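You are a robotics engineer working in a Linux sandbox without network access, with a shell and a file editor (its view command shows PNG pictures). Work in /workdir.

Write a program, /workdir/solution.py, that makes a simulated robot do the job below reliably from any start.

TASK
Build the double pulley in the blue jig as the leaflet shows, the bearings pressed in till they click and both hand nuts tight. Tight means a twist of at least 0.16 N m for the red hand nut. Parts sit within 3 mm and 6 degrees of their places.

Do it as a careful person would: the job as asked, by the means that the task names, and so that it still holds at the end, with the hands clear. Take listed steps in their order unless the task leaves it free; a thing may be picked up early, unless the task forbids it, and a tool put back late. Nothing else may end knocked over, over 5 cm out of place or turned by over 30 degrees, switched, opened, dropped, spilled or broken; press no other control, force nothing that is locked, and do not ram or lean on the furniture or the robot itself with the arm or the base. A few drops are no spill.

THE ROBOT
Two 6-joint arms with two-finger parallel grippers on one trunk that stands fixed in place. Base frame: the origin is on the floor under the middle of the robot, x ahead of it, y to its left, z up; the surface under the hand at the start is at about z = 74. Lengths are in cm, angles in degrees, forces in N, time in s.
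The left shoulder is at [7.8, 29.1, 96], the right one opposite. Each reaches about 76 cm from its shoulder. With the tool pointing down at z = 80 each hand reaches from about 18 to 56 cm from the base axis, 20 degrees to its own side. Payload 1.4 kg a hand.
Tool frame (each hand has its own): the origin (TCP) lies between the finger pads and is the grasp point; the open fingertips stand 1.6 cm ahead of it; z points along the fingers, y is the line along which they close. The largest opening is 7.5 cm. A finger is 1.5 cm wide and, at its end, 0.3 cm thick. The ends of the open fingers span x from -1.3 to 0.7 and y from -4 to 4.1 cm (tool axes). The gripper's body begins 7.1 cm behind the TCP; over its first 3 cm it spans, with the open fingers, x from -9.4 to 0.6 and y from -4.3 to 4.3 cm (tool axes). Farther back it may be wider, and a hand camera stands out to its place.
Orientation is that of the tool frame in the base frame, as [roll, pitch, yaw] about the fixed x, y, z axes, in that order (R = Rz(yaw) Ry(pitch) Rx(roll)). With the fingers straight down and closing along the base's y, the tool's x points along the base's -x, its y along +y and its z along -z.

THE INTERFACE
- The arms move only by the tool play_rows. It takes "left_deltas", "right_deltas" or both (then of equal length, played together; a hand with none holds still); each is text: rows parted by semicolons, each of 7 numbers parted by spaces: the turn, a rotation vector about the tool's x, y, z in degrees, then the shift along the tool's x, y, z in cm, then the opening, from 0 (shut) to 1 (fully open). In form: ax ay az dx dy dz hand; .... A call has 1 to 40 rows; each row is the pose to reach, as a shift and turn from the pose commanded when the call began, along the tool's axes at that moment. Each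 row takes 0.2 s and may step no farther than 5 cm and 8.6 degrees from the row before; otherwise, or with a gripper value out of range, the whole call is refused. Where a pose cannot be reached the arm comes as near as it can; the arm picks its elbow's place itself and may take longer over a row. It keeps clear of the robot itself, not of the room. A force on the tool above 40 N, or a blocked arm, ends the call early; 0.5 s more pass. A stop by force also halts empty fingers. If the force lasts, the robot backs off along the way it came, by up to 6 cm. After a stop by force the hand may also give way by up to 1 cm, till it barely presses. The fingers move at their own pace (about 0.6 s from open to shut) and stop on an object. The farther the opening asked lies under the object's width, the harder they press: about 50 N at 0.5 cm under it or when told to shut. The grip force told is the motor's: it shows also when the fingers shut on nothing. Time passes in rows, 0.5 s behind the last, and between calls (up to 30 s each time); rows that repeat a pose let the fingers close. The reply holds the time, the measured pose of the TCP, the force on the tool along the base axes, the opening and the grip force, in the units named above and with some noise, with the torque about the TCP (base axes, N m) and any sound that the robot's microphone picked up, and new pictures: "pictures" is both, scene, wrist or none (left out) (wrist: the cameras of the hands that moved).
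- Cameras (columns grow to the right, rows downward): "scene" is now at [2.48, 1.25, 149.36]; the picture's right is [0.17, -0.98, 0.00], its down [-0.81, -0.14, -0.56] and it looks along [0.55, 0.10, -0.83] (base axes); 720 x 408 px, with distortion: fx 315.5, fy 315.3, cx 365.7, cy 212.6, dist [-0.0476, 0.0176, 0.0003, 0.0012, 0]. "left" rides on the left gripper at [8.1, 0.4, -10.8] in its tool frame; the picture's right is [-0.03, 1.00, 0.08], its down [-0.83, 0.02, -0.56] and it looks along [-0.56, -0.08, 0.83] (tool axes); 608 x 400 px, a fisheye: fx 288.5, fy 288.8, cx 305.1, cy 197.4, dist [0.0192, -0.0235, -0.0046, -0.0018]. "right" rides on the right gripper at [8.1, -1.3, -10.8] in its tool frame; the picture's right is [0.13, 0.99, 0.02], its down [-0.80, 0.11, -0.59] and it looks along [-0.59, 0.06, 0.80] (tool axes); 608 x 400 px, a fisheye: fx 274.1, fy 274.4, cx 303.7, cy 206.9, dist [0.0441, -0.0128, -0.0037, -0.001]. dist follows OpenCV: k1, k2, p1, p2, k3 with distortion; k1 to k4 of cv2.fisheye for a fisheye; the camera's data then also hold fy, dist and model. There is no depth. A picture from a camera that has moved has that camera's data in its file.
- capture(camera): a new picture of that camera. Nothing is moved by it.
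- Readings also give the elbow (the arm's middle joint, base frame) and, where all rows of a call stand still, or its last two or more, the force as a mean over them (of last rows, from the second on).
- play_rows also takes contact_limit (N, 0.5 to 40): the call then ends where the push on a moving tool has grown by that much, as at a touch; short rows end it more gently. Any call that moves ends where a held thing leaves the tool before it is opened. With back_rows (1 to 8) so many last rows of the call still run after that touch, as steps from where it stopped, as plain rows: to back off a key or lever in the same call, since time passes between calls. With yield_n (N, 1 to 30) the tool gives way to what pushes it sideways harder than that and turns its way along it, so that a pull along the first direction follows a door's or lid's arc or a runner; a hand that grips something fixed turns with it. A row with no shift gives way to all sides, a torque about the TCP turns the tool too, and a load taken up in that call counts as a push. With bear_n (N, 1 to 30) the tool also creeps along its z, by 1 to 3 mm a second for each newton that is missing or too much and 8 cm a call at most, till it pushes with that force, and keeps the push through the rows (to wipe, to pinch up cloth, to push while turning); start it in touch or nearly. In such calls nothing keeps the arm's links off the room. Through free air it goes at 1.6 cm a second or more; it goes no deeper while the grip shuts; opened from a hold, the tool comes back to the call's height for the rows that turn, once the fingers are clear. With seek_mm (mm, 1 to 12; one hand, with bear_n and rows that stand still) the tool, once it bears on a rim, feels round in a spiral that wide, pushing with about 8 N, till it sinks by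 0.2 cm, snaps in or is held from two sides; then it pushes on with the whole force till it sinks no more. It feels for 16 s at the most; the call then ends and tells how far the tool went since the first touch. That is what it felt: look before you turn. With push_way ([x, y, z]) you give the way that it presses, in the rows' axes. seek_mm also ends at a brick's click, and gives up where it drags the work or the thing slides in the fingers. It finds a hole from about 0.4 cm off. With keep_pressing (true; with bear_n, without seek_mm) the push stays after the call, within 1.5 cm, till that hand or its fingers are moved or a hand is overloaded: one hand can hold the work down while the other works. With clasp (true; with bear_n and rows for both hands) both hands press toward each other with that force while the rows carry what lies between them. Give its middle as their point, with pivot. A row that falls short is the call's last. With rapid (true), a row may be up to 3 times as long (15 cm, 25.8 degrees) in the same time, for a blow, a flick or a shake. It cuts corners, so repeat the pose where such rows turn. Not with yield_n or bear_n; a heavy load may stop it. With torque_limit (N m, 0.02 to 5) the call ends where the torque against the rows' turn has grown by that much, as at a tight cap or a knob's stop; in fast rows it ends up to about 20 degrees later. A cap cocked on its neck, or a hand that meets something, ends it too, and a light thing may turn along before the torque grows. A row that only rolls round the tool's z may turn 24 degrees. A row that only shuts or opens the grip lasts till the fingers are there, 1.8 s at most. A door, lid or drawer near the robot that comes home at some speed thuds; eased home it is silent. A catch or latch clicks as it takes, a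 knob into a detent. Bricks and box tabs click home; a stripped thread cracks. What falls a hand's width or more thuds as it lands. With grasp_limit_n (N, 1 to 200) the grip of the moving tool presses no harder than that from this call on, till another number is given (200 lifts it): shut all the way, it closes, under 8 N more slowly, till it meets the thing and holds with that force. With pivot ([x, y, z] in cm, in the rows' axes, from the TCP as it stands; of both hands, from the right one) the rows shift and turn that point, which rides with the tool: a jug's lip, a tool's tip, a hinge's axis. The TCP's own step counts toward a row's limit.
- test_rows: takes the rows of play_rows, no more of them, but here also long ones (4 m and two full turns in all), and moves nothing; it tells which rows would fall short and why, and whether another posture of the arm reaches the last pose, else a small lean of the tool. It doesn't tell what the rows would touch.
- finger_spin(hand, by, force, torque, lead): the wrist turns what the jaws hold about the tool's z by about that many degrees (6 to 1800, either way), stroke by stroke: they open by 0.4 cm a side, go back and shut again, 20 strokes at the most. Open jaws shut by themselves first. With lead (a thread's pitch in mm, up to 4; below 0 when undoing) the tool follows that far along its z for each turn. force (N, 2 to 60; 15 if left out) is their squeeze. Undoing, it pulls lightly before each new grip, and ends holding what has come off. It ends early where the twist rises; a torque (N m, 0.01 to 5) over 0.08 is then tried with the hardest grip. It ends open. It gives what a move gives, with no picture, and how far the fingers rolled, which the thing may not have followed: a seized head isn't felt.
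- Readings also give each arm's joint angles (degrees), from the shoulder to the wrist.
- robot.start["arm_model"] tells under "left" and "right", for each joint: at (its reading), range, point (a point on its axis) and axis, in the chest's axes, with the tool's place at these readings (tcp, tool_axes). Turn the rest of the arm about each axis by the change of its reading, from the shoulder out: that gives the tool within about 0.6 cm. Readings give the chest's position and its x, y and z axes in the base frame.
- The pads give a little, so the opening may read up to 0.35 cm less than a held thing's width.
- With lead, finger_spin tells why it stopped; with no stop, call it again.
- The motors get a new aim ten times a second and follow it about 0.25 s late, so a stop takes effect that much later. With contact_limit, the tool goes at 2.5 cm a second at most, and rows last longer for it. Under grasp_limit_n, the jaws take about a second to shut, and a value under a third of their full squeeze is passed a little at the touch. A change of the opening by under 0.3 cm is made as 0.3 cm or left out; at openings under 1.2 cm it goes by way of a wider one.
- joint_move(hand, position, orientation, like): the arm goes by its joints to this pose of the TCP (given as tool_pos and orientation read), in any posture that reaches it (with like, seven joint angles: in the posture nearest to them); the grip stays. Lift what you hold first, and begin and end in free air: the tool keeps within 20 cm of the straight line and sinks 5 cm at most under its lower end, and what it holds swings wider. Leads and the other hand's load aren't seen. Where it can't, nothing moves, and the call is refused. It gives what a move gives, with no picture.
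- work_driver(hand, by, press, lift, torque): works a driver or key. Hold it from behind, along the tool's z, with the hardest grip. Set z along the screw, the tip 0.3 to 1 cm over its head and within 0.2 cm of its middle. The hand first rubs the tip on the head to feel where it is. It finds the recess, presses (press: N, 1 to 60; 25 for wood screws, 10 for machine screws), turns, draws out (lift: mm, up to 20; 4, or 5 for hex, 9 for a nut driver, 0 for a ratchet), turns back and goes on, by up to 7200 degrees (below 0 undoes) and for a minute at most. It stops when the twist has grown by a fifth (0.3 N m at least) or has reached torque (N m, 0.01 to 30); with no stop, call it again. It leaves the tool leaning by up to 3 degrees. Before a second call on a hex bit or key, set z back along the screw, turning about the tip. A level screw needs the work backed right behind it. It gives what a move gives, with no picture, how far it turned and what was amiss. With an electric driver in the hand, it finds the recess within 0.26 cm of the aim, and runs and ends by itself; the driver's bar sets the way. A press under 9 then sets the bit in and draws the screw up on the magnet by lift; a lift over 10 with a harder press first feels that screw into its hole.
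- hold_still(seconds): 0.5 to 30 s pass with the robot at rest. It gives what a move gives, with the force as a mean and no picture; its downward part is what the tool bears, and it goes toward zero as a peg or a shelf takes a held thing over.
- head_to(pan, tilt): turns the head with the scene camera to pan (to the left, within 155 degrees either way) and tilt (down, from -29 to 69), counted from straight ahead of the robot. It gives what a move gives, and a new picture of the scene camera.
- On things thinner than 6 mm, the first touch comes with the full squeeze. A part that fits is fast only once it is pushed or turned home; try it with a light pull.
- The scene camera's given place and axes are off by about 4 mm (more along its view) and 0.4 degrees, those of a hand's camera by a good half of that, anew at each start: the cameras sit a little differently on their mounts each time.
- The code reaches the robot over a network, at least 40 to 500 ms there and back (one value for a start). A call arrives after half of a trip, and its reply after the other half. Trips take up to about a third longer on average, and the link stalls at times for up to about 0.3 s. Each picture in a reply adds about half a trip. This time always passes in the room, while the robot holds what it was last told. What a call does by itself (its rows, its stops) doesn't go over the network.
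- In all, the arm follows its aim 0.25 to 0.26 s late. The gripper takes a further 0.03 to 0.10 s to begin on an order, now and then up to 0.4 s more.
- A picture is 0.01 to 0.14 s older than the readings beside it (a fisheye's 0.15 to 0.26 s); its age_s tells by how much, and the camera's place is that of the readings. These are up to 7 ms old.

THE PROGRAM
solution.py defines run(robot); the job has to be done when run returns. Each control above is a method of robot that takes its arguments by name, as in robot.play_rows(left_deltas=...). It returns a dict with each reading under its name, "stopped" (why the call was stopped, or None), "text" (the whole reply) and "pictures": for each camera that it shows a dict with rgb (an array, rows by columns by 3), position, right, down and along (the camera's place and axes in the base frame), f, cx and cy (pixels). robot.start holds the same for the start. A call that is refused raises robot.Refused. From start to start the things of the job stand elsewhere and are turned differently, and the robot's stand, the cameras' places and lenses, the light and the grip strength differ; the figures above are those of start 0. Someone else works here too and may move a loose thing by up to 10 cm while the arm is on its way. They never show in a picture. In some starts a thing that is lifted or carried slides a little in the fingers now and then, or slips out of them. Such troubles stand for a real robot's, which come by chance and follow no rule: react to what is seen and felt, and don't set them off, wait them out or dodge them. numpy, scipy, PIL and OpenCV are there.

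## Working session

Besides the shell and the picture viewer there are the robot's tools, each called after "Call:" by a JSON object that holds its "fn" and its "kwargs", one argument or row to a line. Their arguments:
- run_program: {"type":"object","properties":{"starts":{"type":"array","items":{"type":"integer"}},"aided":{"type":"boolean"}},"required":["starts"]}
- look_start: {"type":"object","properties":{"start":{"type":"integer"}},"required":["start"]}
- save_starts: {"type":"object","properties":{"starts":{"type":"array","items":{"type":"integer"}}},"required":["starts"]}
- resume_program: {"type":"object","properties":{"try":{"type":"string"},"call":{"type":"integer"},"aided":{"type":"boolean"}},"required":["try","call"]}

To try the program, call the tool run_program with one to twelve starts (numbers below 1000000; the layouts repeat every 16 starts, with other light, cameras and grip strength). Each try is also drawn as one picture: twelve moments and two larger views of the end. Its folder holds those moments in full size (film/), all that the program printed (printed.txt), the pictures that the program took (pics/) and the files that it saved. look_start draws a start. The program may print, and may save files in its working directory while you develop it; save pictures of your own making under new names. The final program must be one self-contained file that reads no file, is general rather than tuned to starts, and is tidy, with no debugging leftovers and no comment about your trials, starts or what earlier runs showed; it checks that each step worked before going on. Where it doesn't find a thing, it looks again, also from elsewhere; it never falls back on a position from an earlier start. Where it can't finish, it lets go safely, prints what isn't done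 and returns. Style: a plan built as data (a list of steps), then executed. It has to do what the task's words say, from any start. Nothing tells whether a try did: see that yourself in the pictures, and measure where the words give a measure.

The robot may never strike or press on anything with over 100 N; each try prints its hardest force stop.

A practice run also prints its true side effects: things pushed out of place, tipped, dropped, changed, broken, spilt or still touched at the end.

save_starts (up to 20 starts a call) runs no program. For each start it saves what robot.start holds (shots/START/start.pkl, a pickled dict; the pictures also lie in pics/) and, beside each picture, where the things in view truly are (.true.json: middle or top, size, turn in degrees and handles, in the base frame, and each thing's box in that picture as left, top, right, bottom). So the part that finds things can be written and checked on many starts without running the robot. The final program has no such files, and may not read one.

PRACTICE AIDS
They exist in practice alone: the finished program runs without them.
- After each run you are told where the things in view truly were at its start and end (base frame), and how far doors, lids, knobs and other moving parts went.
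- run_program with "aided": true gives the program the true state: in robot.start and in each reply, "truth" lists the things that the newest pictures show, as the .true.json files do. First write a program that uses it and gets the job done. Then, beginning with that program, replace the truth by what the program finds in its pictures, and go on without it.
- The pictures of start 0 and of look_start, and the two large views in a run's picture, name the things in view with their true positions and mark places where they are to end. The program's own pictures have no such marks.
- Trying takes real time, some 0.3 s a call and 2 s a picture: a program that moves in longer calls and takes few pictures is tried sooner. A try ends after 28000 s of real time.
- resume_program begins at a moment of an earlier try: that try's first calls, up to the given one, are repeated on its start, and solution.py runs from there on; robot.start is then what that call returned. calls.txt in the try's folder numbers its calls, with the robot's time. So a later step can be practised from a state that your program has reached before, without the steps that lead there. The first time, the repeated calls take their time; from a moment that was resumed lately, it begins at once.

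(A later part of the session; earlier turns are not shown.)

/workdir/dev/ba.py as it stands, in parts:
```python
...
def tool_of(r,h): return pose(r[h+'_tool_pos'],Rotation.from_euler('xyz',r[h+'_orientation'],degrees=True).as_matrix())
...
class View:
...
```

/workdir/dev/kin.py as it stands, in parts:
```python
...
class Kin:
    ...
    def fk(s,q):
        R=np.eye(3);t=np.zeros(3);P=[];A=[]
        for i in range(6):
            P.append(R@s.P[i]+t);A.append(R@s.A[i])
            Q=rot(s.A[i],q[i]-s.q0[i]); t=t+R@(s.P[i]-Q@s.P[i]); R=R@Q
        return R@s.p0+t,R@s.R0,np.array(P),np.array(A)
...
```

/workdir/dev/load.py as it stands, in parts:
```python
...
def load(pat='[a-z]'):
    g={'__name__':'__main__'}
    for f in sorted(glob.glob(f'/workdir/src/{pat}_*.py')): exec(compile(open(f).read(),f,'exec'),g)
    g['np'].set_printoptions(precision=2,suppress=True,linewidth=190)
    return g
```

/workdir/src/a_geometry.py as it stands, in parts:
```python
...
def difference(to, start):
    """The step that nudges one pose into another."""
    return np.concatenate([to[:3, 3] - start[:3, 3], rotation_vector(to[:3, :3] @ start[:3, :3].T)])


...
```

```bash
cd /workdir && cat dev/ba.py dev/ba2.py dev/ba3.py dev/zoom.py dev/load.py dev/ik2.py dev/kin.py dev/e3.py dev/mont.py
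```

```text
# offline bundle adjustment of dims
import sys; sys.path.insert(0,'/workdir/dev')
from load import *; g=load('[abcd]'); globals().update(g)
from dims import *
from mont import mont
import os
def tool_of(r,h): return pose(r[h+'_tool_pos'],Rotation.from_euler('xyz',r[h+'_orientation'],degrees=True).as_matrix())
def rel(C,T,s): M=inverse(C)@T; M[:3,3]/=s; return M
def jac(f,n,eps=1e-5):
    M=f(np.zeros(n)); return np.array([difference(f(e*eps),M)/eps for e in np.eye(n)]).T
class View:
    def __init__(s,name,r):
        s.name=name; s.r=r; s.h,d=list(r['pictures'].items())[0]; s.p=Picture(d); s.C=s.p.reported; s.raw=d['rgb']; s.seen={}
        if s.h!='scene': s.K=inverse(s.C)@tool_of(r,s.h); s.op=r[s.h+'_opening']
def solids(v,W,S,skip):
    o=[(S[k],rel(v.C,T,W['s'])) for i,(k,T) in enumerate(W['things']) if i!=skip]
    return o+(gripper_solids(v.K,v.op,W['s']) if v.h!='scene' else [])
def register(v,W,S,sig,extra=.1):
    piv=v.C@v.K if v.h!='scene' else v.C; K=inverse(piv)@v.C; x=np.zeros(6); P=np.diag(sig)**2; v.seen={}
    order=['nut','wheel','guard','jig','bush','bearing','spacer','plate','cover']
    for i in sorted(range(len(W['things'])),key=lambda i:order.index(W['things'][i][0])):
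        k,T=W['things'][i]; f=lambda e:rel(nudged(piv,x+e)@K,T,W['s']); M=f(0); J=jac(f,6)
        Jo=jac(lambda e:rel(v.C,nudged(T,e),W['s']),6); Q=Jo@np.diag([extra,extra,extra,0,0,extra/5])**2@Jo.T
        m=sight(v.p,S[k],M,J@P@J.T+Q,solids(v,W,S,i))
        if m is None: continue
        v.seen[i]=(m.quality,m.surprise,m.count)
        if m.quality<.35 or m.surprise>5 or m.count<30: continue
        H=m.rows@J; G=P@H.T@np.linalg.inv(H@P@H.T+np.eye(6)+m.rows@Q@m.rows.T); x=x+G@(m.values-m.rows@difference(M,m.place)); P=P-G@H@P; v.C=nudged(piv,x)@K
def overlay(v,W,S,sc=2):
    im=cv2.resize(v.raw,None,fx=sc,fy=sc,interpolation=cv2.INTER_CUBIC)
    for i,(k,T) in enumerate(W['things']):
        o=Outline(v.p,S[k],rel(v.C,T,W['s']),solids(v,W,S,i))
        if o.count:
            for u in o.pixels: cv2.circle(im,tuple(int(a) for a in ((u+.5)*sc-.5)*16),10,(255,255,0),-1,cv2.LINE_AA,4)
    return im
def world(truth,jig,s):
    z=np.mean([t['foot_top_z'][0] for t in truth[:13] if 'drilled' not in t['name']])
    th=[(KIND[t['name']],pose([*t['centre'][:2],t['foot_top_z'][0] if 'drilled' in t['name'] else z],turn(Z,t['yaw']))) for t in truth[:13]]
    th+=[('jig',pose([*jig[:2],z],turn(Z,jig[2])))]
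    return dict(s=s,things=th,ref=[T.copy() for k,T in th],z=z)
def identify(prisms,Q):
    best=np.full(len(Q),1e9); ids=np.zeros((len(Q),4))
    for k,p in enumerate(prisms):
        e=p.ends-p.starts; d=Q[:,None,:2]-p.starts; t=np.clip((d*e).sum(-1)/(e*e).sum(-1),0,1); dist=np.linalg.norm(d-t[...,None]*e,axis=-1); j=dist.argmin(1); i=np.arange(len(Q))
        zf=(Q[:,2]-p.low)/(p.high-p.low); dd=dist[i,j]+np.abs(zf-np.clip(zf,0,1)); m=dd<best; best[m]=dd[m]; ids[m]=np.c_[j*0+k,j,t[i,j],zf][m]
    return ids
def locate(prisms,ids):
    Q=np.zeros((len(ids),3))
    for k,p in enumerate(prisms):
        m=ids[:,0]==k; j=ids[m,1].astype(int); Q[m]=np.c_[p.starts[j]+ids[m,2:3]*(p.ends-p.starts)[j],p.low+ids[m,3]*(p.high-p.low)]
    return Q
def bundle(V,W,D,Dp,width,sigd=.15,free=None,sigo=.03):
    keys=list(D); S=shapes(D,g); SD={}
    for a,k in enumerate(keys):
        S2=shapes({**D,k:D[k]+1e-5},g)
        for kind in S:
            if any(p.low!=q.low or p.high!=q.high or (p.starts!=q.starts).any() for p,q in zip(S[kind],S2[kind])): SD.setdefault(kind,[]).append((a,S2[kind]))
    nd=len(keys); no=6*len(W['things']); N=nd+no+6*len(V); H=np.zeros((N,N)); b=np.zeros(N); stats={}
    for vi,v in enumerate(V):
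        for i,(k,T) in enumerate(W['things']):
            M=rel(v.C,T,W['s']); o=Outline(v.p,S[k],M,solids(v,W,S,i))
            if o.count<10: continue
            pl,st=o.candidates(); sh=st*np.exp(-.5*(pl/width)**2); w=sh.sum(0); off=(sh*pl).sum(0)/(w+1e-9)
            rows=np.einsum('ni,nij->nj',o.normals,o.slopes); ids=identify(S[k],o.points); Q=locate(S[k],ids)
            Jd=np.array([((locate(P,ids)-Q)@M[:3,:3].T*rows[:,:3]).sum(1)/1e-5 for a,P in SD[k]]).T
            J=np.c_[Jd,rows@jac(lambda e:rel(v.C,nudged(T,e),W['s']),6),rows@jac(lambda e:rel(nudged(v.C,e),T,W['s']),6)]
            ix=np.r_[[a for a,P in SD[k]],nd+6*i+np.arange(6),nd+no+6*vi+np.arange(6)]
            H[np.ix_(ix,ix)]+=J.T*w@J; b[ix]+=J.T*w@off; stats.setdefault(k,[]).append((w.sum()/o.best.sum(),np.sqrt((w*off**2).sum()/w.sum())))
    d=np.zeros(N); d[:nd]=[1/sigd**2 if free is None or k in free else 1e12 for k in keys]; b[:nd]+=d[:nd]*np.array([Dp[k]-D[k] for k in keys])
    for i,(k,T) in enumerate(W['things']):
        sg=np.array([sigo,sigo,.03 if k=='cover' else 1e-4,1e-5,1e-5,.01 if k in('plate','guard','cover','nut') else 1e-5])
        if k=='jig': sg[[0,1,5]]=3
        if 'sig' in W and i in W['sig']: sg=np.array(W['sig'][i])
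        sl=slice(nd+6*i,nd+6*i+6); d[sl]=1/sg**2; b[sl]+=difference(W['ref'][i],T)/sg**2
    d[nd+no:]=np.tile([25]*3+[1e4]*3,len(V)); Hi=np.linalg.inv(H+np.diag(d)); x=Hi@b
    for a,k in enumerate(keys): D[k]+=x[a]
    W['things']=[(k,nudged(T,x[nd+6*i:nd+6*i+6])) for i,(k,T) in enumerate(W['things'])]
    for vi,v in enumerate(V): sl=slice(nd+no+6*vi,nd+no+6*vi+6); v.C=nudged(v.C,x[sl]); v.cov=Hi[sl,sl]
    print(width,np.abs(x[:nd]).max().round(3),{k:np.mean(a,0).round(2).tolist() for k,a in stats.items()})
exec(open('/workdir/dev/ba.py').read())
L=pickle.load(open('runs/007_start6/log.pkl','rb'))
W=world(L[1][1]['truth'],(45.57,4.66,91.1),.9712)
V=[View(n,r) for n,r,c in pickle.load(open('runs/006_start6/log.pkl','rb'))+L if not n.startswith(('fing','other','small'))]
D=dict(D0)
S=shapes(D,g)
for v in V: register(v,W,S,[.6]*3+[.045]*3 if v.h!='scene' else [.5]*3+[.008]*3,.07)
def good(v): return sum(q>.55 and su<4 for q,su,c in v.seen.values())>=3
print(len(V),[v.name for v in V if not good(v)])
for w in (1.5,1.2,1,1,.8,.8,.8,.8): bundle(V,W,D,D0,w,.1,free=[k for k in D if k not in('gH','jb')])
print({k:round(float(v),3) for k,v in D.items()}); print(W['things'][-1]); print(np.array([difference(T,R) for (k,T),R in zip(W['things'],W['ref'])])[:,[0,1,5]].T)
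pickle.dump((D,W,[(v.name,v.h,v.C,v.cov) for v in V]),open('dev/ba2.pkl','wb'))
exec(open('/workdir/dev/ba.py').read()); exec(open('/workdir/dev/zoom.py').read())
D,W,C=pickle.load(open('dev/ba2.pkl','rb'))
V=[View(n,r) for n,r,c in pickle.load(open('runs/006_start6/log.pkl','rb'))]
for v,c in zip(V,C): v.C=c[2]
V={v.name:v for v in V}; S=shapes(D,g)
mont([(n,zoom(V[n],W,S,i,**kw)) for n,i,kw in [('bush3_2',3,{}),('wheel4_2',4,{}),('wheel4_1',4,{}),('jig_2',7,{}),('spacer5_2',5,{}),('bearing11_2',11,{}),('nut12_2',12,{}),('guard1_2',12,{}),('plate0_2',0,dict(centre=[-4.5,0,5.5],half=35)),('plate0_1',0,{}),('plate2_2',2,dict(centre=[-5,0,0],half=55)),('jig_2',13,dict(centre=[8,0,2],half=75))]],'dev/v0.png',cols=4)
def zoom(v,W,S,i,size=420,dots=True,centre=None,half=None):
    k,T=W['things'][i]; M=rel(v.C,T,W['s']); o=Outline(v.p,S[k],M,solids(v,W,S,i))
    if not o.count: return np.zeros((size,size,3),np.uint8)
    c=(o.pixels.max(0)+o.pixels.min(0))/2 if centre is None else v.p.project(apply(M,centre)); h=half or (o.pixels.max(0)-o.pixels.min(0)).max()/2+5; sc=size/2/h
    A=np.array([[-sc,0,size/2+sc*c[0]],[0,-sc,size/2+sc*c[1]]]); im=cv2.warpAffine(v.raw,A,(size,size),flags=cv2.INTER_CUBIC)
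    if k=='wheel': im=(255*(im/255)**.6).astype(np.uint8)
    if dots:
        for u in o.pixels: cv2.circle(im,tuple(int(a) for a in (A@[*u,1])*16),14,(0,255,255) if k in('bush',) else (255,255,0) if k not in('plate','spacer') else (255,0,0),-1,cv2.LINE_AA,4)
    return im
import os; os.environ["OMP_NUM_THREADS"]=os.environ["OPENBLAS_NUM_THREADS"]="1"
import glob,sys,pickle,json
sys.path.insert(0,'/workdir/dev')
def load(pat='[a-z]'):
    g={'__name__':'__main__'}
    for f in sorted(glob.glob(f'/workdir/src/{pat}_*.py')): exec(compile(open(f).read(),f,'exec'),g)
    g['np'].set_printoptions(precision=2,suppress=True,linewidth=190)
    return g
import numpy as np
from scipy.spatial.transform import Rotation as Rot
def rot(a,deg): return Rot.from_rotvec(np.asarray(a,float)*np.radians(deg)).as_matrix()
def tool(yaw,pitch,lean=0): return rot([0,0,1],yaw)@rot([1,0,0],lean)@rot([0,1,0],-pitch)@np.diag([-1.,1,-1])
def ik(p,R,base=np.array([6,-30,96.])):
    w=p-R@np.array([4.4,0,16.63])-base      # crossing of wrist yaw and roll axes
    q1=np.arctan2(w[1],w[0]); Q=rot([0,0,1],-np.degrees(q1))@R@np.diag([-1.,1,-1])
    a,b,c=Rot.from_matrix(Q).as_euler('YXZ')
    r=np.hypot(w[0],w[1])-2+7.4*np.sin(a); z=w[2]+7.4*np.cos(a)
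    d=np.hypot(r,z); L1=26.4;L2=np.hypot(24.5,6)
    if d>L1+L2: return None,d
    e=np.arccos(np.clip((d*d-L1*L1-L2*L2)/(2*L1*L2),-1,1))
    q2=np.arctan2(r,z)-np.arctan2(L2*np.sin(e),L1+L2*np.cos(e)); q3=e+np.arctan2(6,24.5)
    q=np.degrees([q1,q2,q3,a+np.pi-q2-q3,np.pi/2-b,-c]); return q,d
RNG=np.array([[-148,173],[-88,118],[2,175],[-88,88],[2,178],[-118,118]])
if __name__=='__main__':
    print(ik(np.array([31.98,-9.62,96.3]),Rot.from_euler('xyz',[179.7,.3,-179.8],degrees=True).as_matrix()))
    print(ik(np.array([66.0, -17.2, 89.61]),Rot.from_euler('xyz',[-179.7, 44.5, 179.7],degrees=True).as_matrix()),'[14.1, 52.3, 0.0, 56.5, 27.7, 100.4, 10.4]')
    ys=range(0,181,15); print('    ',*[f'{y:5d}' for y in ys])
    for t in range(-80,61,10):
        o=[]
        for y in ys:
            ok=[]
            for r in np.arange(10,80,1.):
                q,d=ik(np.array([6+r,-30,76]),tool(y,t))
                if q is not None and d<51 and (q>RNG[:,0]+3).all() and (q<RNG[:,1]-3).all(): ok.append(r)
            o.append(f'{ok[0]:.0f}-{ok[-1]:.0f}' if ok else '  -  ')
        print(f'{t:4d}',*o)
import pickle,numpy as np
from scipy.spatial.transform import Rotation as Rot
np.set_printoptions(precision=3,suppress=True,linewidth=160)
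def rot(a,deg):
    return Rot.from_rotvec(np.asarray(a,float)*np.radians(deg)).as_matrix()
class Kin:
    def __init__(s,m,chest):
        s.idx=[i for i in range(7) if np.linalg.norm(m['axis'][i])>0.5]
        s.q0=np.array(m['at'])[s.idx]; s.rng=np.array(m['range'])[s.idx]
        s.P=np.array(m['point'])[s.idx]+chest; s.A=np.array(m['axis'])[s.idx]; s.A/=np.linalg.norm(s.A,axis=1)[:,None]
        s.p0=np.array(m['tcp'])+chest; s.R0=Rot.from_matrix(np.array(m['tool_axes']).T).as_matrix()
    def fk(s,q):
        R=np.eye(3);t=np.zeros(3);P=[];A=[]
        for i in range(6):
            P.append(R@s.P[i]+t);A.append(R@s.A[i])
            Q=rot(s.A[i],q[i]-s.q0[i]); t=t+R@(s.P[i]-Q@s.P[i]); R=R@Q
        return R@s.p0+t,R@s.R0,np.array(P),np.array(A)
    def ik(s,p,R,q=None):
        q=s.q0.copy() if q is None else q.copy()
        for it in range(60):
            pc,Rc,P,A=s.fk(q)
            e=np.r_[p-pc,20*Rot.from_matrix(R@Rc.T).as_rotvec()]
            if np.linalg.norm(e)<1e-2: break
            J=np.vstack([np.cross(A,pc-P).T,20*A.T])
            dq=np.degrees(np.linalg.solve(J.T@J+1*np.eye(6),J.T@e)); m=np.abs(dq).max()
            if m>20: dq*=20/m
            q=np.clip(q+dq,s.rng[:,0],s.rng[:,1])
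        return q,np.linalg.norm(e)
def tool(yaw,pitch): return rot([0,0,1],yaw)@rot([0,1,0],-pitch)@np.diag([-1.,1,-1])
if __name__=='__main__':
  for st in (0,1):
    d=pickle.load(open(f'shots/{st}/start.pkl','rb'))
    for h in ('left','right'):
        k=Kin(d['arm_model'][h],np.array(d['chest position']))
        p,R,P,A=k.fk([0,0,90,90,90,0]); print(h,p);print(R);print(np.c_[P,A])
  for pitch in (0,10,20,30,40,50,60):
    o=[]
    for z in (75.5,79,83,88):
        best=0
        for r in np.arange(40,80,0.5):
            q,e=k.ik(np.array([6+r,-30,z]),tool(0,pitch))
            if e<0.05: best=r;qb=q
        o.append(best)
    print(pitch,o,qb)
def run(robot):
    b=Bot(robot)
    b.jm('right',[22,-55,98],tool(-55,0)); b.jm('left',[22,55,98],tool(55,0))
    for pan in (-22,0,22):
        r=robot.head_to(pan=pan,tilt=58); b.log.append((f'scene{pan}',r,None))
    # own fingers over bare table
    for h,p in (('left',[42,52,82]),('right',[45,-38,82])):
        b.jm(h,p,tool(azim(h,p),-5))
        for o in (1,.75,.5,.25,0,1):
            b.move(h,o=o,hold=3); b.cap(h,f'fing{o}'); b.st(h,'fing')
    # the right gripper seen by the left camera
    b.jm('left',[36,9,93],tool(-90,35))
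    for k,(yaw,pitch) in enumerate(((0,0),(45,0),(90,0),(135,0))):
        b.jm('right',[38 if yaw<80 else 35,-5,83],tool(yaw,pitch)); b.cap('left',f'other{k}')
    b.move('right',o=0,hold=3); b.jm('right',[35,-5,83],tool(90,0)); b.cap('left','other4'); b.move('right',o=1,hold=3)
    b.move('right',b.cmd['right'][0]+[0,-10,10])
    b.jm('right',[22,-55,98],tool(-55,0))
    h='left'
    b.jm(h,[47,4,84],tool(-30,18)); b.cap(h,'small'); b.st(h,'small')
    R=rot([0,0,1],-30)
    for ax in range(3):
        for d in (.1,.1,.1,.1,.1,.1,-.1,-.1,-.1,-.1,-.1,-.1):
            b.move(h,b.cmd[h][0]+R[:,ax]*d); b.cap(h,'small'); print(ax,d,R.T@(b.pose(h)[0]-[47,4,84]),end=' '); b.st(h)
    rng=np.random.default_rng(0)
    for h in ('left','right'):
        n=0
        while n<22:
            p=np.array([rng.uniform(38,54),rng.uniform(-8,30)*(1 if h=='left' else -1),rng.uniform(85,94)])
            if b.jm(h,p,tool(azim(h,p)+rng.uniform(-80,50)*(1 if h=='left' else -1),rng.uniform(-15,30))): b.cap(h,'rand'); n+=1
        b.jm(h,[22,55*(1 if h=='left' else -1),98],tool(55*(1 if h=='left' else -1),0))
    b.save()
import pickle,sys,numpy as np,cv2
from PIL import Image
def mont(items,out,cols=3,crop=None,scale=1):
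    ims=[]
    for name,im in items:
        if im.shape[1]==608: im=im[::-1,::-1]
        if crop: im=im[crop[1]:crop[3],crop[0]:crop[2]]
        im=cv2.resize(np.ascontiguousarray(im),None,fx=scale,fy=scale,interpolation=cv2.INTER_CUBIC)
        cv2.putText(im,name,(3,14),0,0.5,(255,255,0),1); ims.append(im)
    H=max(i.shape[0] for i in ims);W=max(i.shape[1] for i in ims)
    ims=[np.pad(i,((0,H-i.shape[0]),(0,W-i.shape[1]),(0,0))) for i in ims]
    while len(ims)%cols: ims.append(ims[0]*0)
    Image.fromarray(np.vstack([np.hstack(ims[i:i+cols]) for i in range(0,len(ims),cols)])).save(out)
```

View /workdir/start0/pics/000_scene.png

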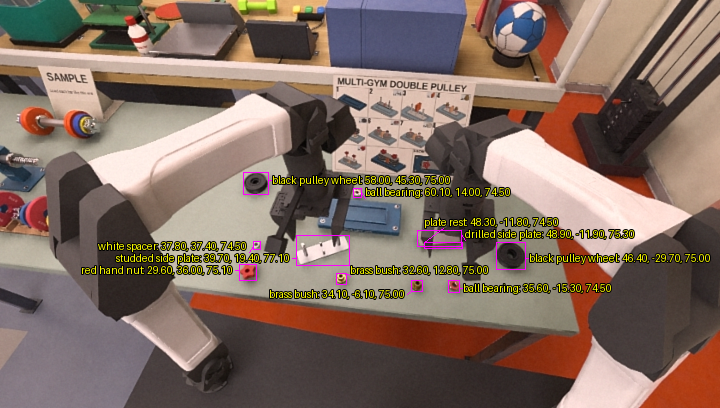

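```bash
cd /workdir && cat > dev/arm1.py <<'EOF'
exec(open('/workdir/dev/ba.py').read())
from kin import Kin
np.set_printoptions(precision=2,suppress=True,linewidth=190)
D,W,C=pickle.load(open('dev/ba2.pkl','rb'))
L6=pickle.load(open('runs/006_start6/log.pkl','rb')); L7=pickle.load(open('runs/007_start6/log.pkl','rb'))
E=[(n,r,c) for n,r,c in L6+L7 if not n.startswith(('fing','other','small'))]
st=pickle.load(open('shots/6/start.pkl','rb'))
print(st['arm_model'])
out={}
for h in ('left','right'):
    k=Kin(st['arm_model'][h],np.array(st['chest position']))
    rows=[]
    for (n,r,c),(n2,hh,Cc,cov) in zip(E,C):
        if hh!=h: continue
        v=View(n,r); q=np.array(r[h+'_joint angles'])[k.idx]; p,R,P,A=k.fk(q)
        T=tool_of(r,h); e=difference(Cc,v.p.reported)
        J=np.vstack([np.cross(A,v.p.reported[:3,3]-P).T,A.T])
        dq=np.degrees(np.linalg.solve(J,e)); sd=np.degrees(np.sqrt(np.diag(np.linalg.inv(J)@cov@np.linalg.inv(J).T)))
        et=difference(Cc@v.K,T)
        print(h,f'{n:12s}',q,'dq',dq,'sd',sd.max().round(2),'tcp',et[:3],np.degrees(et[3:]),'fk',np.abs(p-T[:3,3]).max().round(2))
        rows.append((n,q,e,cov,J,v.p.reported,T,P,A))
    out[h]=rows
pickle.dump(out,open('dev/arm1.pkl','wb'))
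EOF
python3 dev/arm1.py | cut -c1-220
```

```text
{'left': {'at': [12.0, 8.05, 0.0, 101.56, 69.77, 89.65, 12.17], 'range': [[-148.0, 173.0], [-88.0, 118.0], [0.0, 0.0], [2.0, 175.0], [-88.0, 88.0], [2.0, 178.0], [-118.0, 118.0]], 'point': [[6.0, 30.0, -4.09], [7.96, 29.
left plate0_0     [-8.6 55.9 46.2 67.8 90.   0. ] dq [ 1.08  0.19 -0.81  2.72  2.08 -0.3 ] sd 1.19 tcp [-0.81 -0.41  0.21] [ 1.76  2.39 -1.01] fk 0.03
left plate0_1     [-8.6 64.9 40.9 64.6 90.   0.1] dq [ 0.39  4.26 -8.24  7.16  0.92 -0.61] sd 0.98 tcp [-0.46 -0.09  0.01] [ 0.53  3.29 -0.84] fk 0.04
left plate0_2     [-8.6 39.3 92.5 13.2 90.1  0. ] dq [ 0.44  1.96 -3.42  4.47  0.95 -0.52] sd 0.27 tcp [-0.17 -0.1  -0.53] [ 0.62  3.14 -0.32] fk 0.07
left guard1_0     [  5.    8.9 124.5  37.1  89.9   0.2] dq [-0.03  2.26 -2.81  3.38  0.94 -1.01] sd 0.11 tcp [-0.04  0.38  0.08] [ 1.34  2.72 -0.81] fk 0.02
left guard1_1     [  5.2  19.3 125.3  25.2  89.9   0. ] dq [-0.02  1.94 -3.14  4.05  0.93 -1.04] sd 0.08 tcp [-0.    0.37  0.12] [ 1.35  2.73 -0.85] fk 0.03
left guard1_2     [  5.1   4.4 151.  -10.   90.    0. ] dq [-0.05  2.15 -2.57  3.44  0.84 -1.1 ] sd 0.07 tcp [-0.03  0.37 -0.48] [ 1.58  2.89 -0.38] fk 0.07
left bush3_0      [ 7.7 36.2 89.3 43.7 90.1  0. ] dq [ 0.63  2.3  -3.99  4.48  1.02 -1.01] sd 0.24 tcp [-0.08 -0.06  0.06] [ 1.55  2.6  -1.43] fk 0.04
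left bush3_1      [ 7.3 45.9 86.6 37.8 90.   0. ] dq [ 0.18  2.14 -4.13  4.77  1.05 -1.  ] sd 0.19 tcp [-0.06  0.26  0.09] [ 1.54  2.61 -0.99] fk 0.03
left bush3_2      [  7.3  30.8 119.6  -5.2  90.1  -0.1] dq [ 0.11  1.51 -2.83  4.27  0.91 -1.18] sd 0.14 tcp [-0.11  0.29 -0.47] [ 1.78  2.75 -0.56] fk 0.04
left wheel4_0     [-10.5  19.5 115.4  34.7  90.2  -0.1] dq [ 0.59  1.97 -3.1   3.88  1.01 -0.4 ] sd 0.12 tcp [-0.06 -0.01  0.14] [ 0.55  2.89 -0.81] fk 0.03
left wheel4_1     [-10.4  30.  114.5  25.3  90.2   0. ] dq [ 0.69  1.61 -3.18  4.36  1.09 -0.31] sd 0.1 tcp [-0.09 -0.08  0.17] [ 0.61  2.94 -0.81] fk 0.04
left wheel4_2     [-10.6  17.5 141.2 -13.4  89.8  -0.1] dq [ 0.89  1.43 -2.55  4.1   1.39 -0.3 ] sd 0.07 tcp [-0.12 -0.13 -0.43] [ 0.75  3.16 -0.34] fk 0.05
left spacer5_0    [15.6 36.3 92.1 41.1 89.9  0.1] dq [-0.16  2.22 -4.01  4.71  0.99 -1.29] sd 0.13 tcp [0.04 0.52 0.12] [ 1.94  2.48 -0.93] fk 0.01
left spacer5_1    [15.6 45.9 88.4 35.4 89.8  0.1] dq [-0.16  2.02 -4.04  4.81  1.03 -1.26] sd 0.18 tcp [0.05 0.53 0.11] [ 1.94  2.35 -0.89] fk 0.05
left spacer5_2    [ 15.5  30.7 120.6  -5.1  89.4  -0.3] dq [-0.06  1.35 -2.68  4.28  0.89 -1.37] sd 0.15 tcp [-0.08  0.45 -0.42] [ 2.23  2.43 -0.59] fk 0.06
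left bearing9_0   [24.4 69.2 31.3 69.2 89.8 -0.1] dq [-0.4   4.05 -7.63  6.94  0.99 -1.14] sd 0.88 tcp [-0.49  1.04 -0.15] [ 2.46  2.57 -0.54] fk 0.04
left bearing9_2   [24.7 50.5 85.1  9.1 90.1 -0.1] dq [-0.45  2.2  -3.87  4.76  0.63 -1.6 ] sd 0.18 tcp [ 0.14  0.75 -0.7 ] [ 2.6   2.21 -0.49] fk 0.05
left bearing11_0  [ 40.7  22.4 114.7  33.6  90.1   0.6] dq [-1.26  1.85 -2.84  4.25  0.82 -2.33] sd 0.16 tcp [0.46 1.12 0.08] [ 3.03  1.7  -0.91] fk 0.05
left bearing11_1  [ 40.5  32.6 113.8  23.8  89.8   0.1] dq [-1.    1.71 -3.03  4.62  1.   -2.24] sd 0.16 tcp [0.42 1.06 0.03] [ 3.18  1.62 -1.04] fk 0.02
left bearing11_2  [ 40.7  20.7 140.7 -15.8  90.4   0.2] dq [-1.26  1.31 -2.14  4.07  0.23 -2.32] sd 0.08 tcp [ 0.35  1.04 -0.57] [ 3.26  1.49 -0.53] fk 0.03
left jig_0        [34.  57.1 52.4 59.6 90.1 -0.1] dq [-0.39  3.97 -7.23  6.59  1.02 -1.72] sd 0.39 tcp [ 0.18  0.81 -0.1 ] [ 2.97  2.03 -1.11] fk 0.04
left jig_1        [33.6 68.  44.9 57.3 90.  -0.1] dq [-0.44  4.34 -8.39  7.46  1.02 -1.67] sd 0.34 tcp [ 0.09  0.93 -0.06] [ 2.96  2.13 -1.03] fk 0.06
left jig_2        [33.4 44.6 94.7  5.6 89.9  0. ] dq [-0.6   1.57 -2.78  4.38  0.61 -1.79] sd 0.13 tcp [ 0.12  0.95 -0.64] [ 3.02  1.81 -0.51] fk 0.02
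left rand         [ 31.2  57.6  47.   71.6  68.8 -79.4] dq [-0.26  3.45 -6.41  5.93  1.27 -1.36] sd 0.34 tcp [ 0.08  0.69 -0.12] [ 2.45  1.42 -0.92] fk 0.04
left rand         [17.1 35.1 74.8 43.9 85.4 -8.9] dq [-0.13  2.54 -4.29  4.87  1.1  -1.19] sd 0.43 tcp [-0.07  0.58 -0.27] [ 2.33  2.45 -0.44] fk 0.04
left rand         [ 11.7  24.2  93.5  59.5  87.3 -37.7] dq [-0.05  2.41 -3.51  3.72  0.81 -1.1 ] sd 0.23 tcp [0.13 0.32 0.16] [ 1.36  2.34 -1.01] fk 0.04
left rand         [46.4 43.6 58.9 64.3 90.8  4. ] dq [-0.59  3.   -4.87  5.18  1.1  -1.92] sd 0.45 tcp [ 0.38  0.99 -0.19] [ 3.46  1.21 -1.03] fk 0.03
left rand         [-0.1 21.1 88.5 56.4 92.5  8.5] dq [ 0.07  2.53 -3.63  4.    0.9  -0.87] sd 0.39 tcp [-0.12  0.29 -0.  ] [ 1.08  2.94 -0.7 ] fk 0.01
left rand         [28.4 58.  44.8 68.8 92.3 13.3] dq [-0.17  4.47 -8.24  6.86  1.12 -1.44] sd 0.56 tcp [ 0.03  0.66 -0.04] [ 2.66  2.14 -1.09] fk 0.01
left rand         [24.4 42.  57.2 79.2 90.8 37.7] dq [-0.3   3.88 -6.74  5.86  1.28 -1.46] sd 0.37 tcp [0.2  0.67 0.17] [ 2.45  2.21 -1.12] fk 0.04
left rand         [ 38.9  47.9  53.3  85.5  98.3 -41.8] dq [-0.54  3.42 -5.83  4.76  1.16 -1.5 ] sd 0.68 tcp [0.59 0.55 0.27] [ 2.37  1.38 -1.07] fk 0.03
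left rand         [ 1.4 38.1 73.9 62.7 95.5 41.7] dq [ 0.1   2.74 -4.76  4.87  1.16 -0.86] sd 0.31 tcp [-0.14  0.32  0.14] [ 1.31  2.91 -0.85] fk 0.01
left rand         [18.4 36.9 65.1 74.  93.6 41.1] dq [ 0.08  3.36 -5.6   5.17  1.24 -1.19] sd 0.42 tcp [0.02 0.4  0.11] [ 2.2   2.43 -1.18] fk 0.02
left rand         [ 13.2  38.8  61.6  72.1  73.9 -64.7] dq [ 0.04  3.23 -5.41  5.11  0.94 -1.02] sd 0.43 tcp [-0.02  0.3  -0.04] [ 1.64  2.34 -0.89] fk 0.06
left rand         [  4.6  34.6  91.   30.3 106.   31.5] dq [ 0.34  2.38 -4.3   5.16  0.74 -0.71] sd 0.55 tcp [-0.16  0.   -0.16] [ 1.22  3.35 -0.66] fk 0.04
left rand         [ 26.4  42.5  55.4  77.4  72.8 -75.2] dq [-0.28  3.18 -5.45  5.19  1.09 -1.34] sd 0.49 tcp [ 0.1   0.6  -0.04] [ 2.19  1.73 -0.91] fk 0.04
left rand         [-0.8 54.5 55.6 80.2 85.  23.9] dq [ 0.18  3.96 -7.64  6.01  1.   -1.05] sd 0.39 tcp [0.26 0.25 0.42] [ 0.76  2.24 -1.38] fk 0.02
left rand         [ 13.4  29.6  93.6  58.5  91.5 -57. ] dq [-0.11  2.77 -4.39  4.47  0.76 -1.18] sd 0.26 tcp [0.3  0.28 0.28] [ 1.37  2.63 -1.09] fk 0.05
left rand         [ 6.7 33.9 76.7 67.7 91.3 40.7] dq [ 0.27  2.8  -4.74  4.64  1.21 -0.96] sd 0.31 tcp [0.   0.23 0.22] [ 1.54  2.55 -1.2 ] fk 0.04
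left rand         [ 24.5  43.   57.   78.1  87.5 -57. ] dq [-0.3   3.32 -5.68  5.03  0.99 -1.27] sd 0.5 tcp [0.22 0.54 0.14] [ 2.02  1.95 -0.93] fk 0.05
left rand         [36.3 45.6 69.1 68.  89.6  4.2] dq [-0.64  2.76 -4.79  4.69  1.28 -1.7 ] sd 0.31 tcp [0.52 0.81 0.23] [ 2.54  1.43 -1.12] fk 0.01
left rand         [ 31.4  33.   81.3  52.7 104.7  46.5] dq [-0.4   2.41 -3.84  4.48  1.06 -1.58] sd 0.22 tcp [ 0.06  0.79 -0.09] [ 2.98  2.23 -0.85] fk 0.04
left rand         [35.2 49.1 45.9 78.  94.3 33. ] dq [-0.75  4.24 -7.51  6.26  1.16 -1.73] sd 0.64 tcp [ 0.39  1.03 -0.03] [ 2.91  1.77 -0.82] fk 0.02
left rand         [ -3.5  20.1 104.5  43.4  69.1 -57.7] dq [ 0.42  1.99 -2.83  3.46  0.95 -0.57] sd 0.16 tcp [-0.09  0.03 -0.12] [ 0.9   2.47 -0.74] fk 0.03
left rand         [ 16.4  39.3  60.7  65.5 101.9  39.7] dq [-0.04  3.4  -5.83  5.47  1.21 -1.15] sd 0.68 tcp [-0.08  0.5  -0.05] [ 2.32  2.73 -0.75] fk 0.04
right plate2_0     [10.7 49.5 66.5 52.9 89.9 -0.2] dq [ 0.98 -6.   10.   -9.    1.28  1.97] sd 0.45 tcp [-0.19  0.56  0.44] [ 0.07 -5.07 -1.2 ] fk 0.06
right plate2_1     [10.4 59.3 62.1 49.1 89.8 -0.1] dq [  0.81  -6.25  11.65 -10.6    1.27   1.96] sd 0.46 tcp [-0.1   0.45  0.22] [ 0.02 -5.28 -1.33] fk 0.03
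right plate2_2     [ 10.3  40.8 102.9   1.3  90.    0.1] dq [ 0.77 -3.35  5.56 -6.47  1.2   1.91] sd 0.28 tcp [-0.26  0.41  1.04] [ 0.88 -4.18 -1.49] fk 0.07
right nut12_0      [48.3 35.  90.6 44.  89.9 -0.3] dq [ 2.1  -2.89  3.92 -5.4   1.33  3.05] sd 0.11 tcp [-0.61  1.32  0.37] [ 2.76 -3.47 -1.14] fk 0.03
right nut12_1      [48.4 44.4 88.6 37.4 89.9 -0.1] dq [ 2.01 -2.67  4.05 -5.56  1.35  3.02] sd 0.09 tcp [-0.61  1.3   0.33] [ 2.57 -3.38 -1.19] fk 0.04
right nut12_2      [ 48.3  29.7 120.3  -4.6  89.7   0.1] dq [ 2.   -2.41  3.31 -5.2   1.92  2.96] sd 0.07 tcp [-0.61  1.05  1.04] [ 3.27 -2.77 -1.52] fk 0.04
right rand         [32.6 66.7 27.3 69.  91.7  6.8] dq [ 0.42 -5.61 11.6  -9.8   1.1   1.72] sd 1.11 tcp [ 0.75  0.73 -0.02] [ 1.62 -3.54 -1.55] fk 0.05
right rand         [33.7 32.9 73.7 62.7 89.1 -6.4] dq [ 1.53 -4.11  5.71 -6.09  1.46  2.76] sd 0.29 tcp [-0.3   0.88  0.37] [ 1.7  -4.21 -1.45] fk 0.05
right rand         [ 21.1  24.3  94.3  53.3  62.1 -72.5] dq [ 1.18 -3.71  4.54 -5.33  1.35  2.35] sd 0.22 tcp [-0.18  0.43  0.43] [ 0.25 -3.54 -1.07] fk 0.04
right rand         [ 40.8  52.6  42.2  77.9  80.9 -53. ] dq [ 1.34 -5.72 10.17 -8.92  1.21  2.78] sd 0.57 tcp [-0.25  0.97  0.25] [ 1.99 -3.61 -1.53] fk 0.07
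right rand         [  1.6  29.4  95.8  36.7  85.  -14.6] dq [ 0.49 -4.22  5.87 -6.16  1.02  1.66] sd 0.21 tcp [-0.13  0.18  0.56] [-0.33 -4.38 -1.4 ] fk 0.03
right rand         [31.9 62.  41.5 87.1 87.5 11.7] dq [ 1.   -5.2   9.75 -9.07  1.11  2.19] sd 0.33 tcp [ 0.25  0.83 -0.56] [ 1.07 -4.54 -0.95] fk 0.06
right rand         [  8.5  21.4  99.7  44.2 102.3  38. ] dq [ 0.63 -4.04  4.71 -4.97  0.96  1.51] sd 0.65 tcp [0.01 0.23 0.64] [ 0.13 -4.65 -1.04] fk 0.04
right rand         [23.8 64.4 32.  84.1 90.1  7.1] dq [ 0.31 -5.7  11.26 -9.82  1.3   1.96] sd 1.0 tcp [ 0.86  0.4  -0.37] [ 0.52 -4.43 -1.64] fk 0.03
right rand         [ 35.1  39.   68.6  44.8  81.3 -15.6] dq [ 1.54 -4.15  6.36 -6.53  1.64  2.51] sd 0.28 tcp [-0.54  0.94  0.77] [ 2.02 -3.4  -1.42] fk 0.01
right rand         [  1.5   8.8 108.5  41.2  83.7 -16.7] dq [ 0.2  -4.3   4.3  -4.57  0.94  1.52] sd 0.18 tcp [-0.12 -0.05  0.71] [-0.21 -4.4  -1.56] fk 0.02
right rand         [ 14.6  34.1  70.   69.7  68.5 -73.3] dq [ 0.86 -4.52  6.48 -6.26  1.27  2.  ] sd 0.35 tcp [-0.15  0.28  0.39] [-0.13 -3.72 -1.13] fk 0.03
right rand         [32.8 51.8 38.3 83.4 92.  20.1] dq [ 0.73 -6.13 11.33 -9.4   0.92  1.74] sd 0.68 tcp [ 0.25  0.69 -0.09] [ 1.71 -3.97 -1.1 ] fk 0.05
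right rand         [  7.4  22.6 105.9  31.4  94.4  11.9] dq [ 0.52 -4.27  5.43 -6.12  1.08  1.74] sd 0.28 tcp [0.01 0.17 0.68] [ 0.24 -5.1  -1.48] fk 0.03
right rand         [ 7.7 30.9 92.3 35.3 94.4 11.3] dq [ 0.41 -4.45  6.29 -6.46  1.11  1.73] sd 0.57 tcp [-0.13  0.1   0.7 ] [ 0.24 -4.76 -1.6 ] fk 0.05
right rand         [ 10.8  37.4  76.3  47.3 111.8  47.1] dq [-0.22 -2.55  2.5  -2.62 -0.42  1.65] sd 1.08 tcp [0.25 0.06 0.95] [ 1.5  -3.06 -1.54] fk 0.02
right rand         [ 11.9  19.9  92.8  44.7  82.5 -17.9] dq [ 0.49 -4.03  4.75 -5.06  1.18  1.88] sd 0.21 tcp [-0.1   0.12  0.73] [ 0.48 -4.08 -1.68] fk 0.03
right rand         [39.2 55.6 33.4 69.2 93.   8.5] dq [ 0.88 -6.11 11.61 -9.61  1.28  2.07] sd 0.84 tcp [0.19 0.93 0.36] [ 2.34 -3.53 -1.52] fk 0.04
right rand         [17.7 55.7 51.  62.8 92.5 12. ] dq [ 0.62 -6.17 11.1  -9.41  1.34  2.08] sd 0.69 tcp [0.1  0.34 0.22] [ 0.5  -4.65 -1.67] fk 0.03
right rand         [ 34.4  32.6  76.8  59.6  85.7 -21.8] dq [ 1.75 -3.83  5.26 -5.87  1.34  2.69] sd 0.23 tcp [-0.4   1.03  0.4 ] [ 1.73 -3.94 -1.14] fk 0.03
right rand         [ 13.2  16.2 110.1  41.   69.9 -56.6] dq [ 1.04 -3.9   4.22 -4.82  1.39  2.13] sd 0.16 tcp [-0.13  0.29  0.57] [-0.04 -3.87 -1.22] fk 0.03
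right rand         [ 25.   41.   58.4  74.8  74.4 -68.5] dq [ 1.13 -5.03  7.76 -7.09  1.23  2.34] sd 0.4 tcp [-0.22  0.54  0.4 ] [ 0.67 -3.81 -1.23] fk 0.03
right rand         [ 10.7  47.7  54.3  71.6  82.5 -49.2] dq [ 0.4  -5.31  8.96 -7.77  1.06  1.81] sd 0.5 tcp [0.03 0.1  0.24] [-0.12 -3.97 -1.51] fk 0.07
```

```bash
cd /workdir && cat > dev/arm2.py <<'EOF'
import pickle,numpy as np,itertools
np.set_printoptions(precision=2,suppress=True,linewidth=190)
out=pickle.load(open('dev/arm1.pkl','rb'))
def skew(v): return np.array([[0,-v[2],v[1]],[v[2],0,-v[0]],[-v[1],v[0],0]])
rad=np.pi/180
def feats(h,n,q,e,cov,J,Cr,T,P,A):
    c=Cr[:3,3]; F={}
    F['off']=J*rad
    F['baset']=np.vstack([np.eye(3),np.zeros((3,3))])
    F['baser']=np.vstack([-skew(c-P[0]),np.eye(3)])[:,:2]*rad
    R=T[:3,:3]
    F['toolt']=np.vstack([R,np.zeros((3,3))])
    F['toolr']=np.vstack([-skew(c-T[:3,3])@R,R])*rad
    F['camr']=np.vstack([np.zeros((3,3)),R])*rad
    # gravity torques
    pts=[(P[1]+P[2])/2,(P[2]+P[3])/2,(P[3]+P[4])/2,T[:3,3]-R[:,2]*12]; m=[1.4,1.0,.5,1.0]
    tau=np.zeros(6)
    for j,first in ((1,0),(2,1),(3,2),(4,3)):
        tau[j]=sum(np.cross(p-P[j],[0,0,-mm*.0981])@A[j] for p,mm in list(zip(pts,m))[first:])
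    F['sag']=(J*tau*rad)[:,1:5]
    F['gain']=J*(q-[15,40,80,50,90,0])*rad/100
    F['len']=np.vstack([np.c_[P[2]-P[1],P[3]-P[2]]/26,np.zeros((3,2))])
    return F
sig=dict(off=3,baset=2,baser=2,toolt=1,toolr=3,camr=.4,sag=.5,gain=2,len=.5)
for h in out:
    FF=[feats(h,*r) for r in out[h]]
    for sel in (['off'],['off','baset'],['off','toolt'],['off','toolt','camr'],['off','toolr','toolt'],['off','baset','toolt','camr'],['off','baset','baser','toolt','camr'],['baset','baser','toolt','toolr'],['off','sag','toolt','camr'],['off','baset','sag','toolt','camr'],['off','baset','baser','sag','toolt','camr'],['off','baset','gain','toolt','camr'],['off','baset','baser','gain','sag','len','toolt','toolr']):
        Hs=[];bs=[]
        for r,F in zip(out[h],FF):
            L=np.linalg.inv(np.linalg.cholesky(r[3]+np.diag([.03]*3+[.05*rad]*3)**2)); Hs.append(L@np.hstack([F[k] for k in sel])); bs.append(L@r[2])
        sg=np.concatenate([[sig[k]]*FF[0][k].shape[1] for k in sel]); w=np.ones(len(Hs))
        for it in range(5):
            H=np.vstack([a*x for a,x in zip(Hs,w)]+[np.diag(1/sg)]); b=np.concatenate([a*x for a,x in zip(bs,w)]+[0*sg]); x=np.linalg.lstsq(H,b,rcond=None)[0]
            chi=np.array([np.sqrt(np.mean((a@x-c)**2)) for a,c in zip(Hs,bs)]); w=1/np.sqrt(1+(chi/np.median(chi)/2)**2)
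        res=np.array([r[2]-np.hstack([F[k] for k in sel])@x for r,F in zip(out[h],FF)])
        tcp=np.array([e[:3]+np.cross(e[3:],r[6][:3,3]-r[5][:3,3]) for e,r in zip(res,out[h])])
        i=0;txt=''
        for k in sel: n=FF[0][k].shape[1]; txt+=f' {k}{x[i:i+n]}'; i+=n
        print(h,'chi',np.median(chi).round(2),'tcp',1.48*np.median(np.abs(tcp),0),'rot',1.48*np.median(np.abs(res[:,3:]),0)/rad,txt)
EOF
python3 dev/arm2.py
```

```text
left chi 4.86 tcp [0.36 0.29 0.11] rot [0.33 0.47 0.15]  off[-0.09  1.83 -3.04  3.81  1.05 -1.2 ]
left chi 2.19 tcp [0.13 0.09 0.08] rot [0.23 0.26 0.15]  off[ 0.24  0.26  0.13  2.65  1.06 -0.92] baset[ 1.16 -0.04  0.23]
left chi 4.75 tcp [0.2  0.34 0.14] rot [0.29 0.25 0.15]  off[-0.13  2.28 -2.66  3.17  1.02 -1.25] toolt[-0.22 -0.02 -0.47]
left chi 4.49 tcp [0.18 0.34 0.14] rot [0.36 0.22 0.15]  off[-0.17  2.13 -2.48  2.99  0.96 -1.49] toolt[-0.25 -0.09 -0.47] camr[-0.05  0.21 -0.2 ]
left chi 4.5 tcp [0.18 0.34 0.14] rot [0.36 0.22 0.15]  off[-0.17  2.13 -2.48  2.99  0.95  0.  ] toolr[-0.05  0.21  1.29] toolt[-0.21  0.07 -0.43]
left chi 2.02 tcp [0.07 0.08 0.09] rot [0.16 0.22 0.13]  off[ 0.28  0.4  -0.24  3.02  0.99 -0.82] baset[ 1.19 -0.04 -0.31] toolt[-0.06  0.04 -0.48] camr[-0.1  -0.17  0.05]
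left chi 1.65 tcp [0.06 0.06 0.06] rot [0.11 0.21 0.15]  off[ 0.24  0.79 -0.3   3.05  0.78 -0.81] baset[ 1.16 -0.03 -0.42] baser[ 0.09 -0.52] toolt[-0.1   0.04 -0.51] camr[-0.11 -0.11  0.05]
left chi 7.41 tcp [0.27 0.35 0.27] rot [1.07 0.38 0.14]  baset[0.5  0.28 0.95] baser[0.82 1.44] toolt[ 0.28  0.01 -0.23] toolr[-0.65  1.3   1.07]
left chi 4.51 tcp [0.2  0.31 0.09] rot [0.26 0.31 0.16]  off[-0.11  3.29 -2.97  3.14  1.04 -1.38] sag[-0.09  0.02  0.31  0.38] toolt[-0.15 -0.05 -0.49] camr[ 0.01  0.17 -0.15]
left chi 1.83 tcp [0.04 0.07 0.08] rot [0.11 0.2  0.15]  off[ 0.28 -0.73  0.17  3.    1.   -0.84] baset[ 1.27 -0.06 -0.29] sag[ 0.06 -0.03  0.52  0.77] toolt[-0.01  0.03 -0.29] camr[-0.08  0.08  0.03]
left chi 1.42 tcp [0.06 0.07 0.05] rot [0.09 0.16 0.14]  off[ 0.25  0.25 -0.22  2.9   0.8  -0.81] baset[ 1.2  -0.03 -0.27] baser[ 0.1  -0.49] sag[0.02 0.03 0.49 0.77] toolt[-0.02  0.03 -0.31] camr[-0.09  0.1   0.04]
left chi 1.77 tcp [0.05 0.07 0.08] rot [0.18 0.2  0.12]  off[ 0.27 -0.33  0.25  3.2   1.   -0.86] baset[ 1.33 -0.09 -0.52] gain[ 0.15  0.47 -0.52 -0.82 -0.14 -0.11] toolt[-0.07  0.04 -0.39] camr[-0.08 -0.16  0.02]
left chi 1.25 tcp [0.06 0.07 0.05] rot [0.1  0.16 0.1 ]  off[ 0.23  1.3  -0.73  2.62  0.8  -0.12] baset[ 1.34 -0.09 -0.02] baser[ 0.12 -0.45] gain[ 0.3   1.57  0.48  0.39  0.21 -0.14] sag[-0.07  0.14  0.59  1.08] len[-0.21 -0.08] toolt[ 0.04  0.1  -0.29] toolr[-0.07  0.25  0.74]
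right chi 6.43 tcp [0.38 0.39 0.41] rot [0.09 0.77 0.2 ]  off[ 0.84 -2.94  4.41 -5.31  1.05  1.99]
right chi 2.24 tcp [0.13 0.15 0.1 ] rot [0.18 0.16 0.17]  off[ 0.24 -0.01  0.59 -4.82  1.08  1.46] baset[-1.68 -0.01  0.51]
right chi 6.41 tcp [0.44 0.44 0.42] rot [0.12 0.62 0.19]  off[ 0.75 -2.93  3.97 -4.96  1.05  1.9 ] toolt[0.14 0.13 0.17]
right chi 6.34 tcp [0.42 0.44 0.4 ] rot [0.23 0.58 0.19]  off[ 0.88 -2.38  3.41 -4.49  1.2   1.98] toolt[0.24 0.08 0.08] camr[ 0.03 -0.62  0.03]
right chi 6.33 tcp [0.42 0.44 0.4 ] rot [0.23 0.58 0.19]  off[ 0.88 -2.38  3.41 -4.49  1.21 -1.92] toolr[ 0.03 -0.62  3.93] toolt[ 0.12  0.37 -0.01]
right chi 2.49 tcp [0.17 0.15 0.09] rot [0.15 0.26 0.14]  off[ 0.1   0.09  0.54 -4.81  1.27  1.24] baset[-1.73  0.05  0.18] toolt[-0.14  0.05 -0.33] camr[-0.23 -0.13  0.07]
right chi 2.55 tcp [0.17 0.17 0.09] rot [0.13 0.25 0.14]  off[ 0.11  0.39  0.49 -4.82  1.29  1.26] baset[-1.74  0.04  0.14] baser[ 0.13 -0.26] toolt[-0.17  0.05 -0.35] camr[-0.24 -0.1   0.06]
right chi 8.33 tcp [0.48 0.33 0.52] rot [1.22 0.7  0.25]  baset[-0.56  0.36 -2.94] baser[ 0.55 -3.16] toolt[-0.67  0.01 -0.78] toolr[ 0.54 -1.03  1.28]
right chi 4.16 tcp [0.29 0.4  0.17] rot [0.17 0.48 0.17]  off[ 0.9  -7.62  5.2  -4.77  1.24  2.03] sag[ 0.36 -0.1   1.31  0.05] toolt[ 0.16 -0.06  0.68] camr[-0.09 -0.15  0.06]
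right chi 2.44 tcp [0.11 0.17 0.06] rot [0.15 0.19 0.13]  off[ 0.14 -1.85  1.01 -4.73  1.29  1.33] baset[-1.52  0.11  0.06] sag[0.11 0.02 0.49 0.39] toolt[-0.1   0.02 -0.15] camr[-0.26  0.    0.04]
right chi 2.54 tcp [0.12 0.17 0.06] rot [0.13 0.22 0.14]  off[ 0.16 -1.66  1.03 -4.74  1.36  1.33] baset[-1.54  0.1   0.03] baser[ 0.15 -0.14] sag[0.11 0.01 0.48 0.37] toolt[-0.13  0.02 -0.16] camr[-0.25  0.02  0.04]
right chi 2.5 tcp [0.13 0.16 0.06] rot [0.12 0.22 0.18]  off[ 0.09 -1.11  1.31 -4.24  1.31  1.29] baset[-1.43  0.19 -0.19] gain[ 0.29  0.95 -0.65 -1.07 -1.33  0.02] toolt[-0.16  0.01 -0.14] camr[-0.3  -0.34  0.04]
right chi 2.32 tcp [0.13 0.19 0.05] rot [0.08 0.2  0.2 ]  off[ 0.23 -0.79  0.85 -4.04  1.32 -1.28] baset[-1.55  0.05 -0.32] baser[ 0.14 -0.14] gain[ 0.06  1.   -1.22 -1.79 -1.9   0.04] sag[-0.04  0.14 -0.24 -0.45] len[0.25 0.13] toolt[-0.25  0.24 -0.07] toolr[-0.23 -0.51  2.7 ]
```

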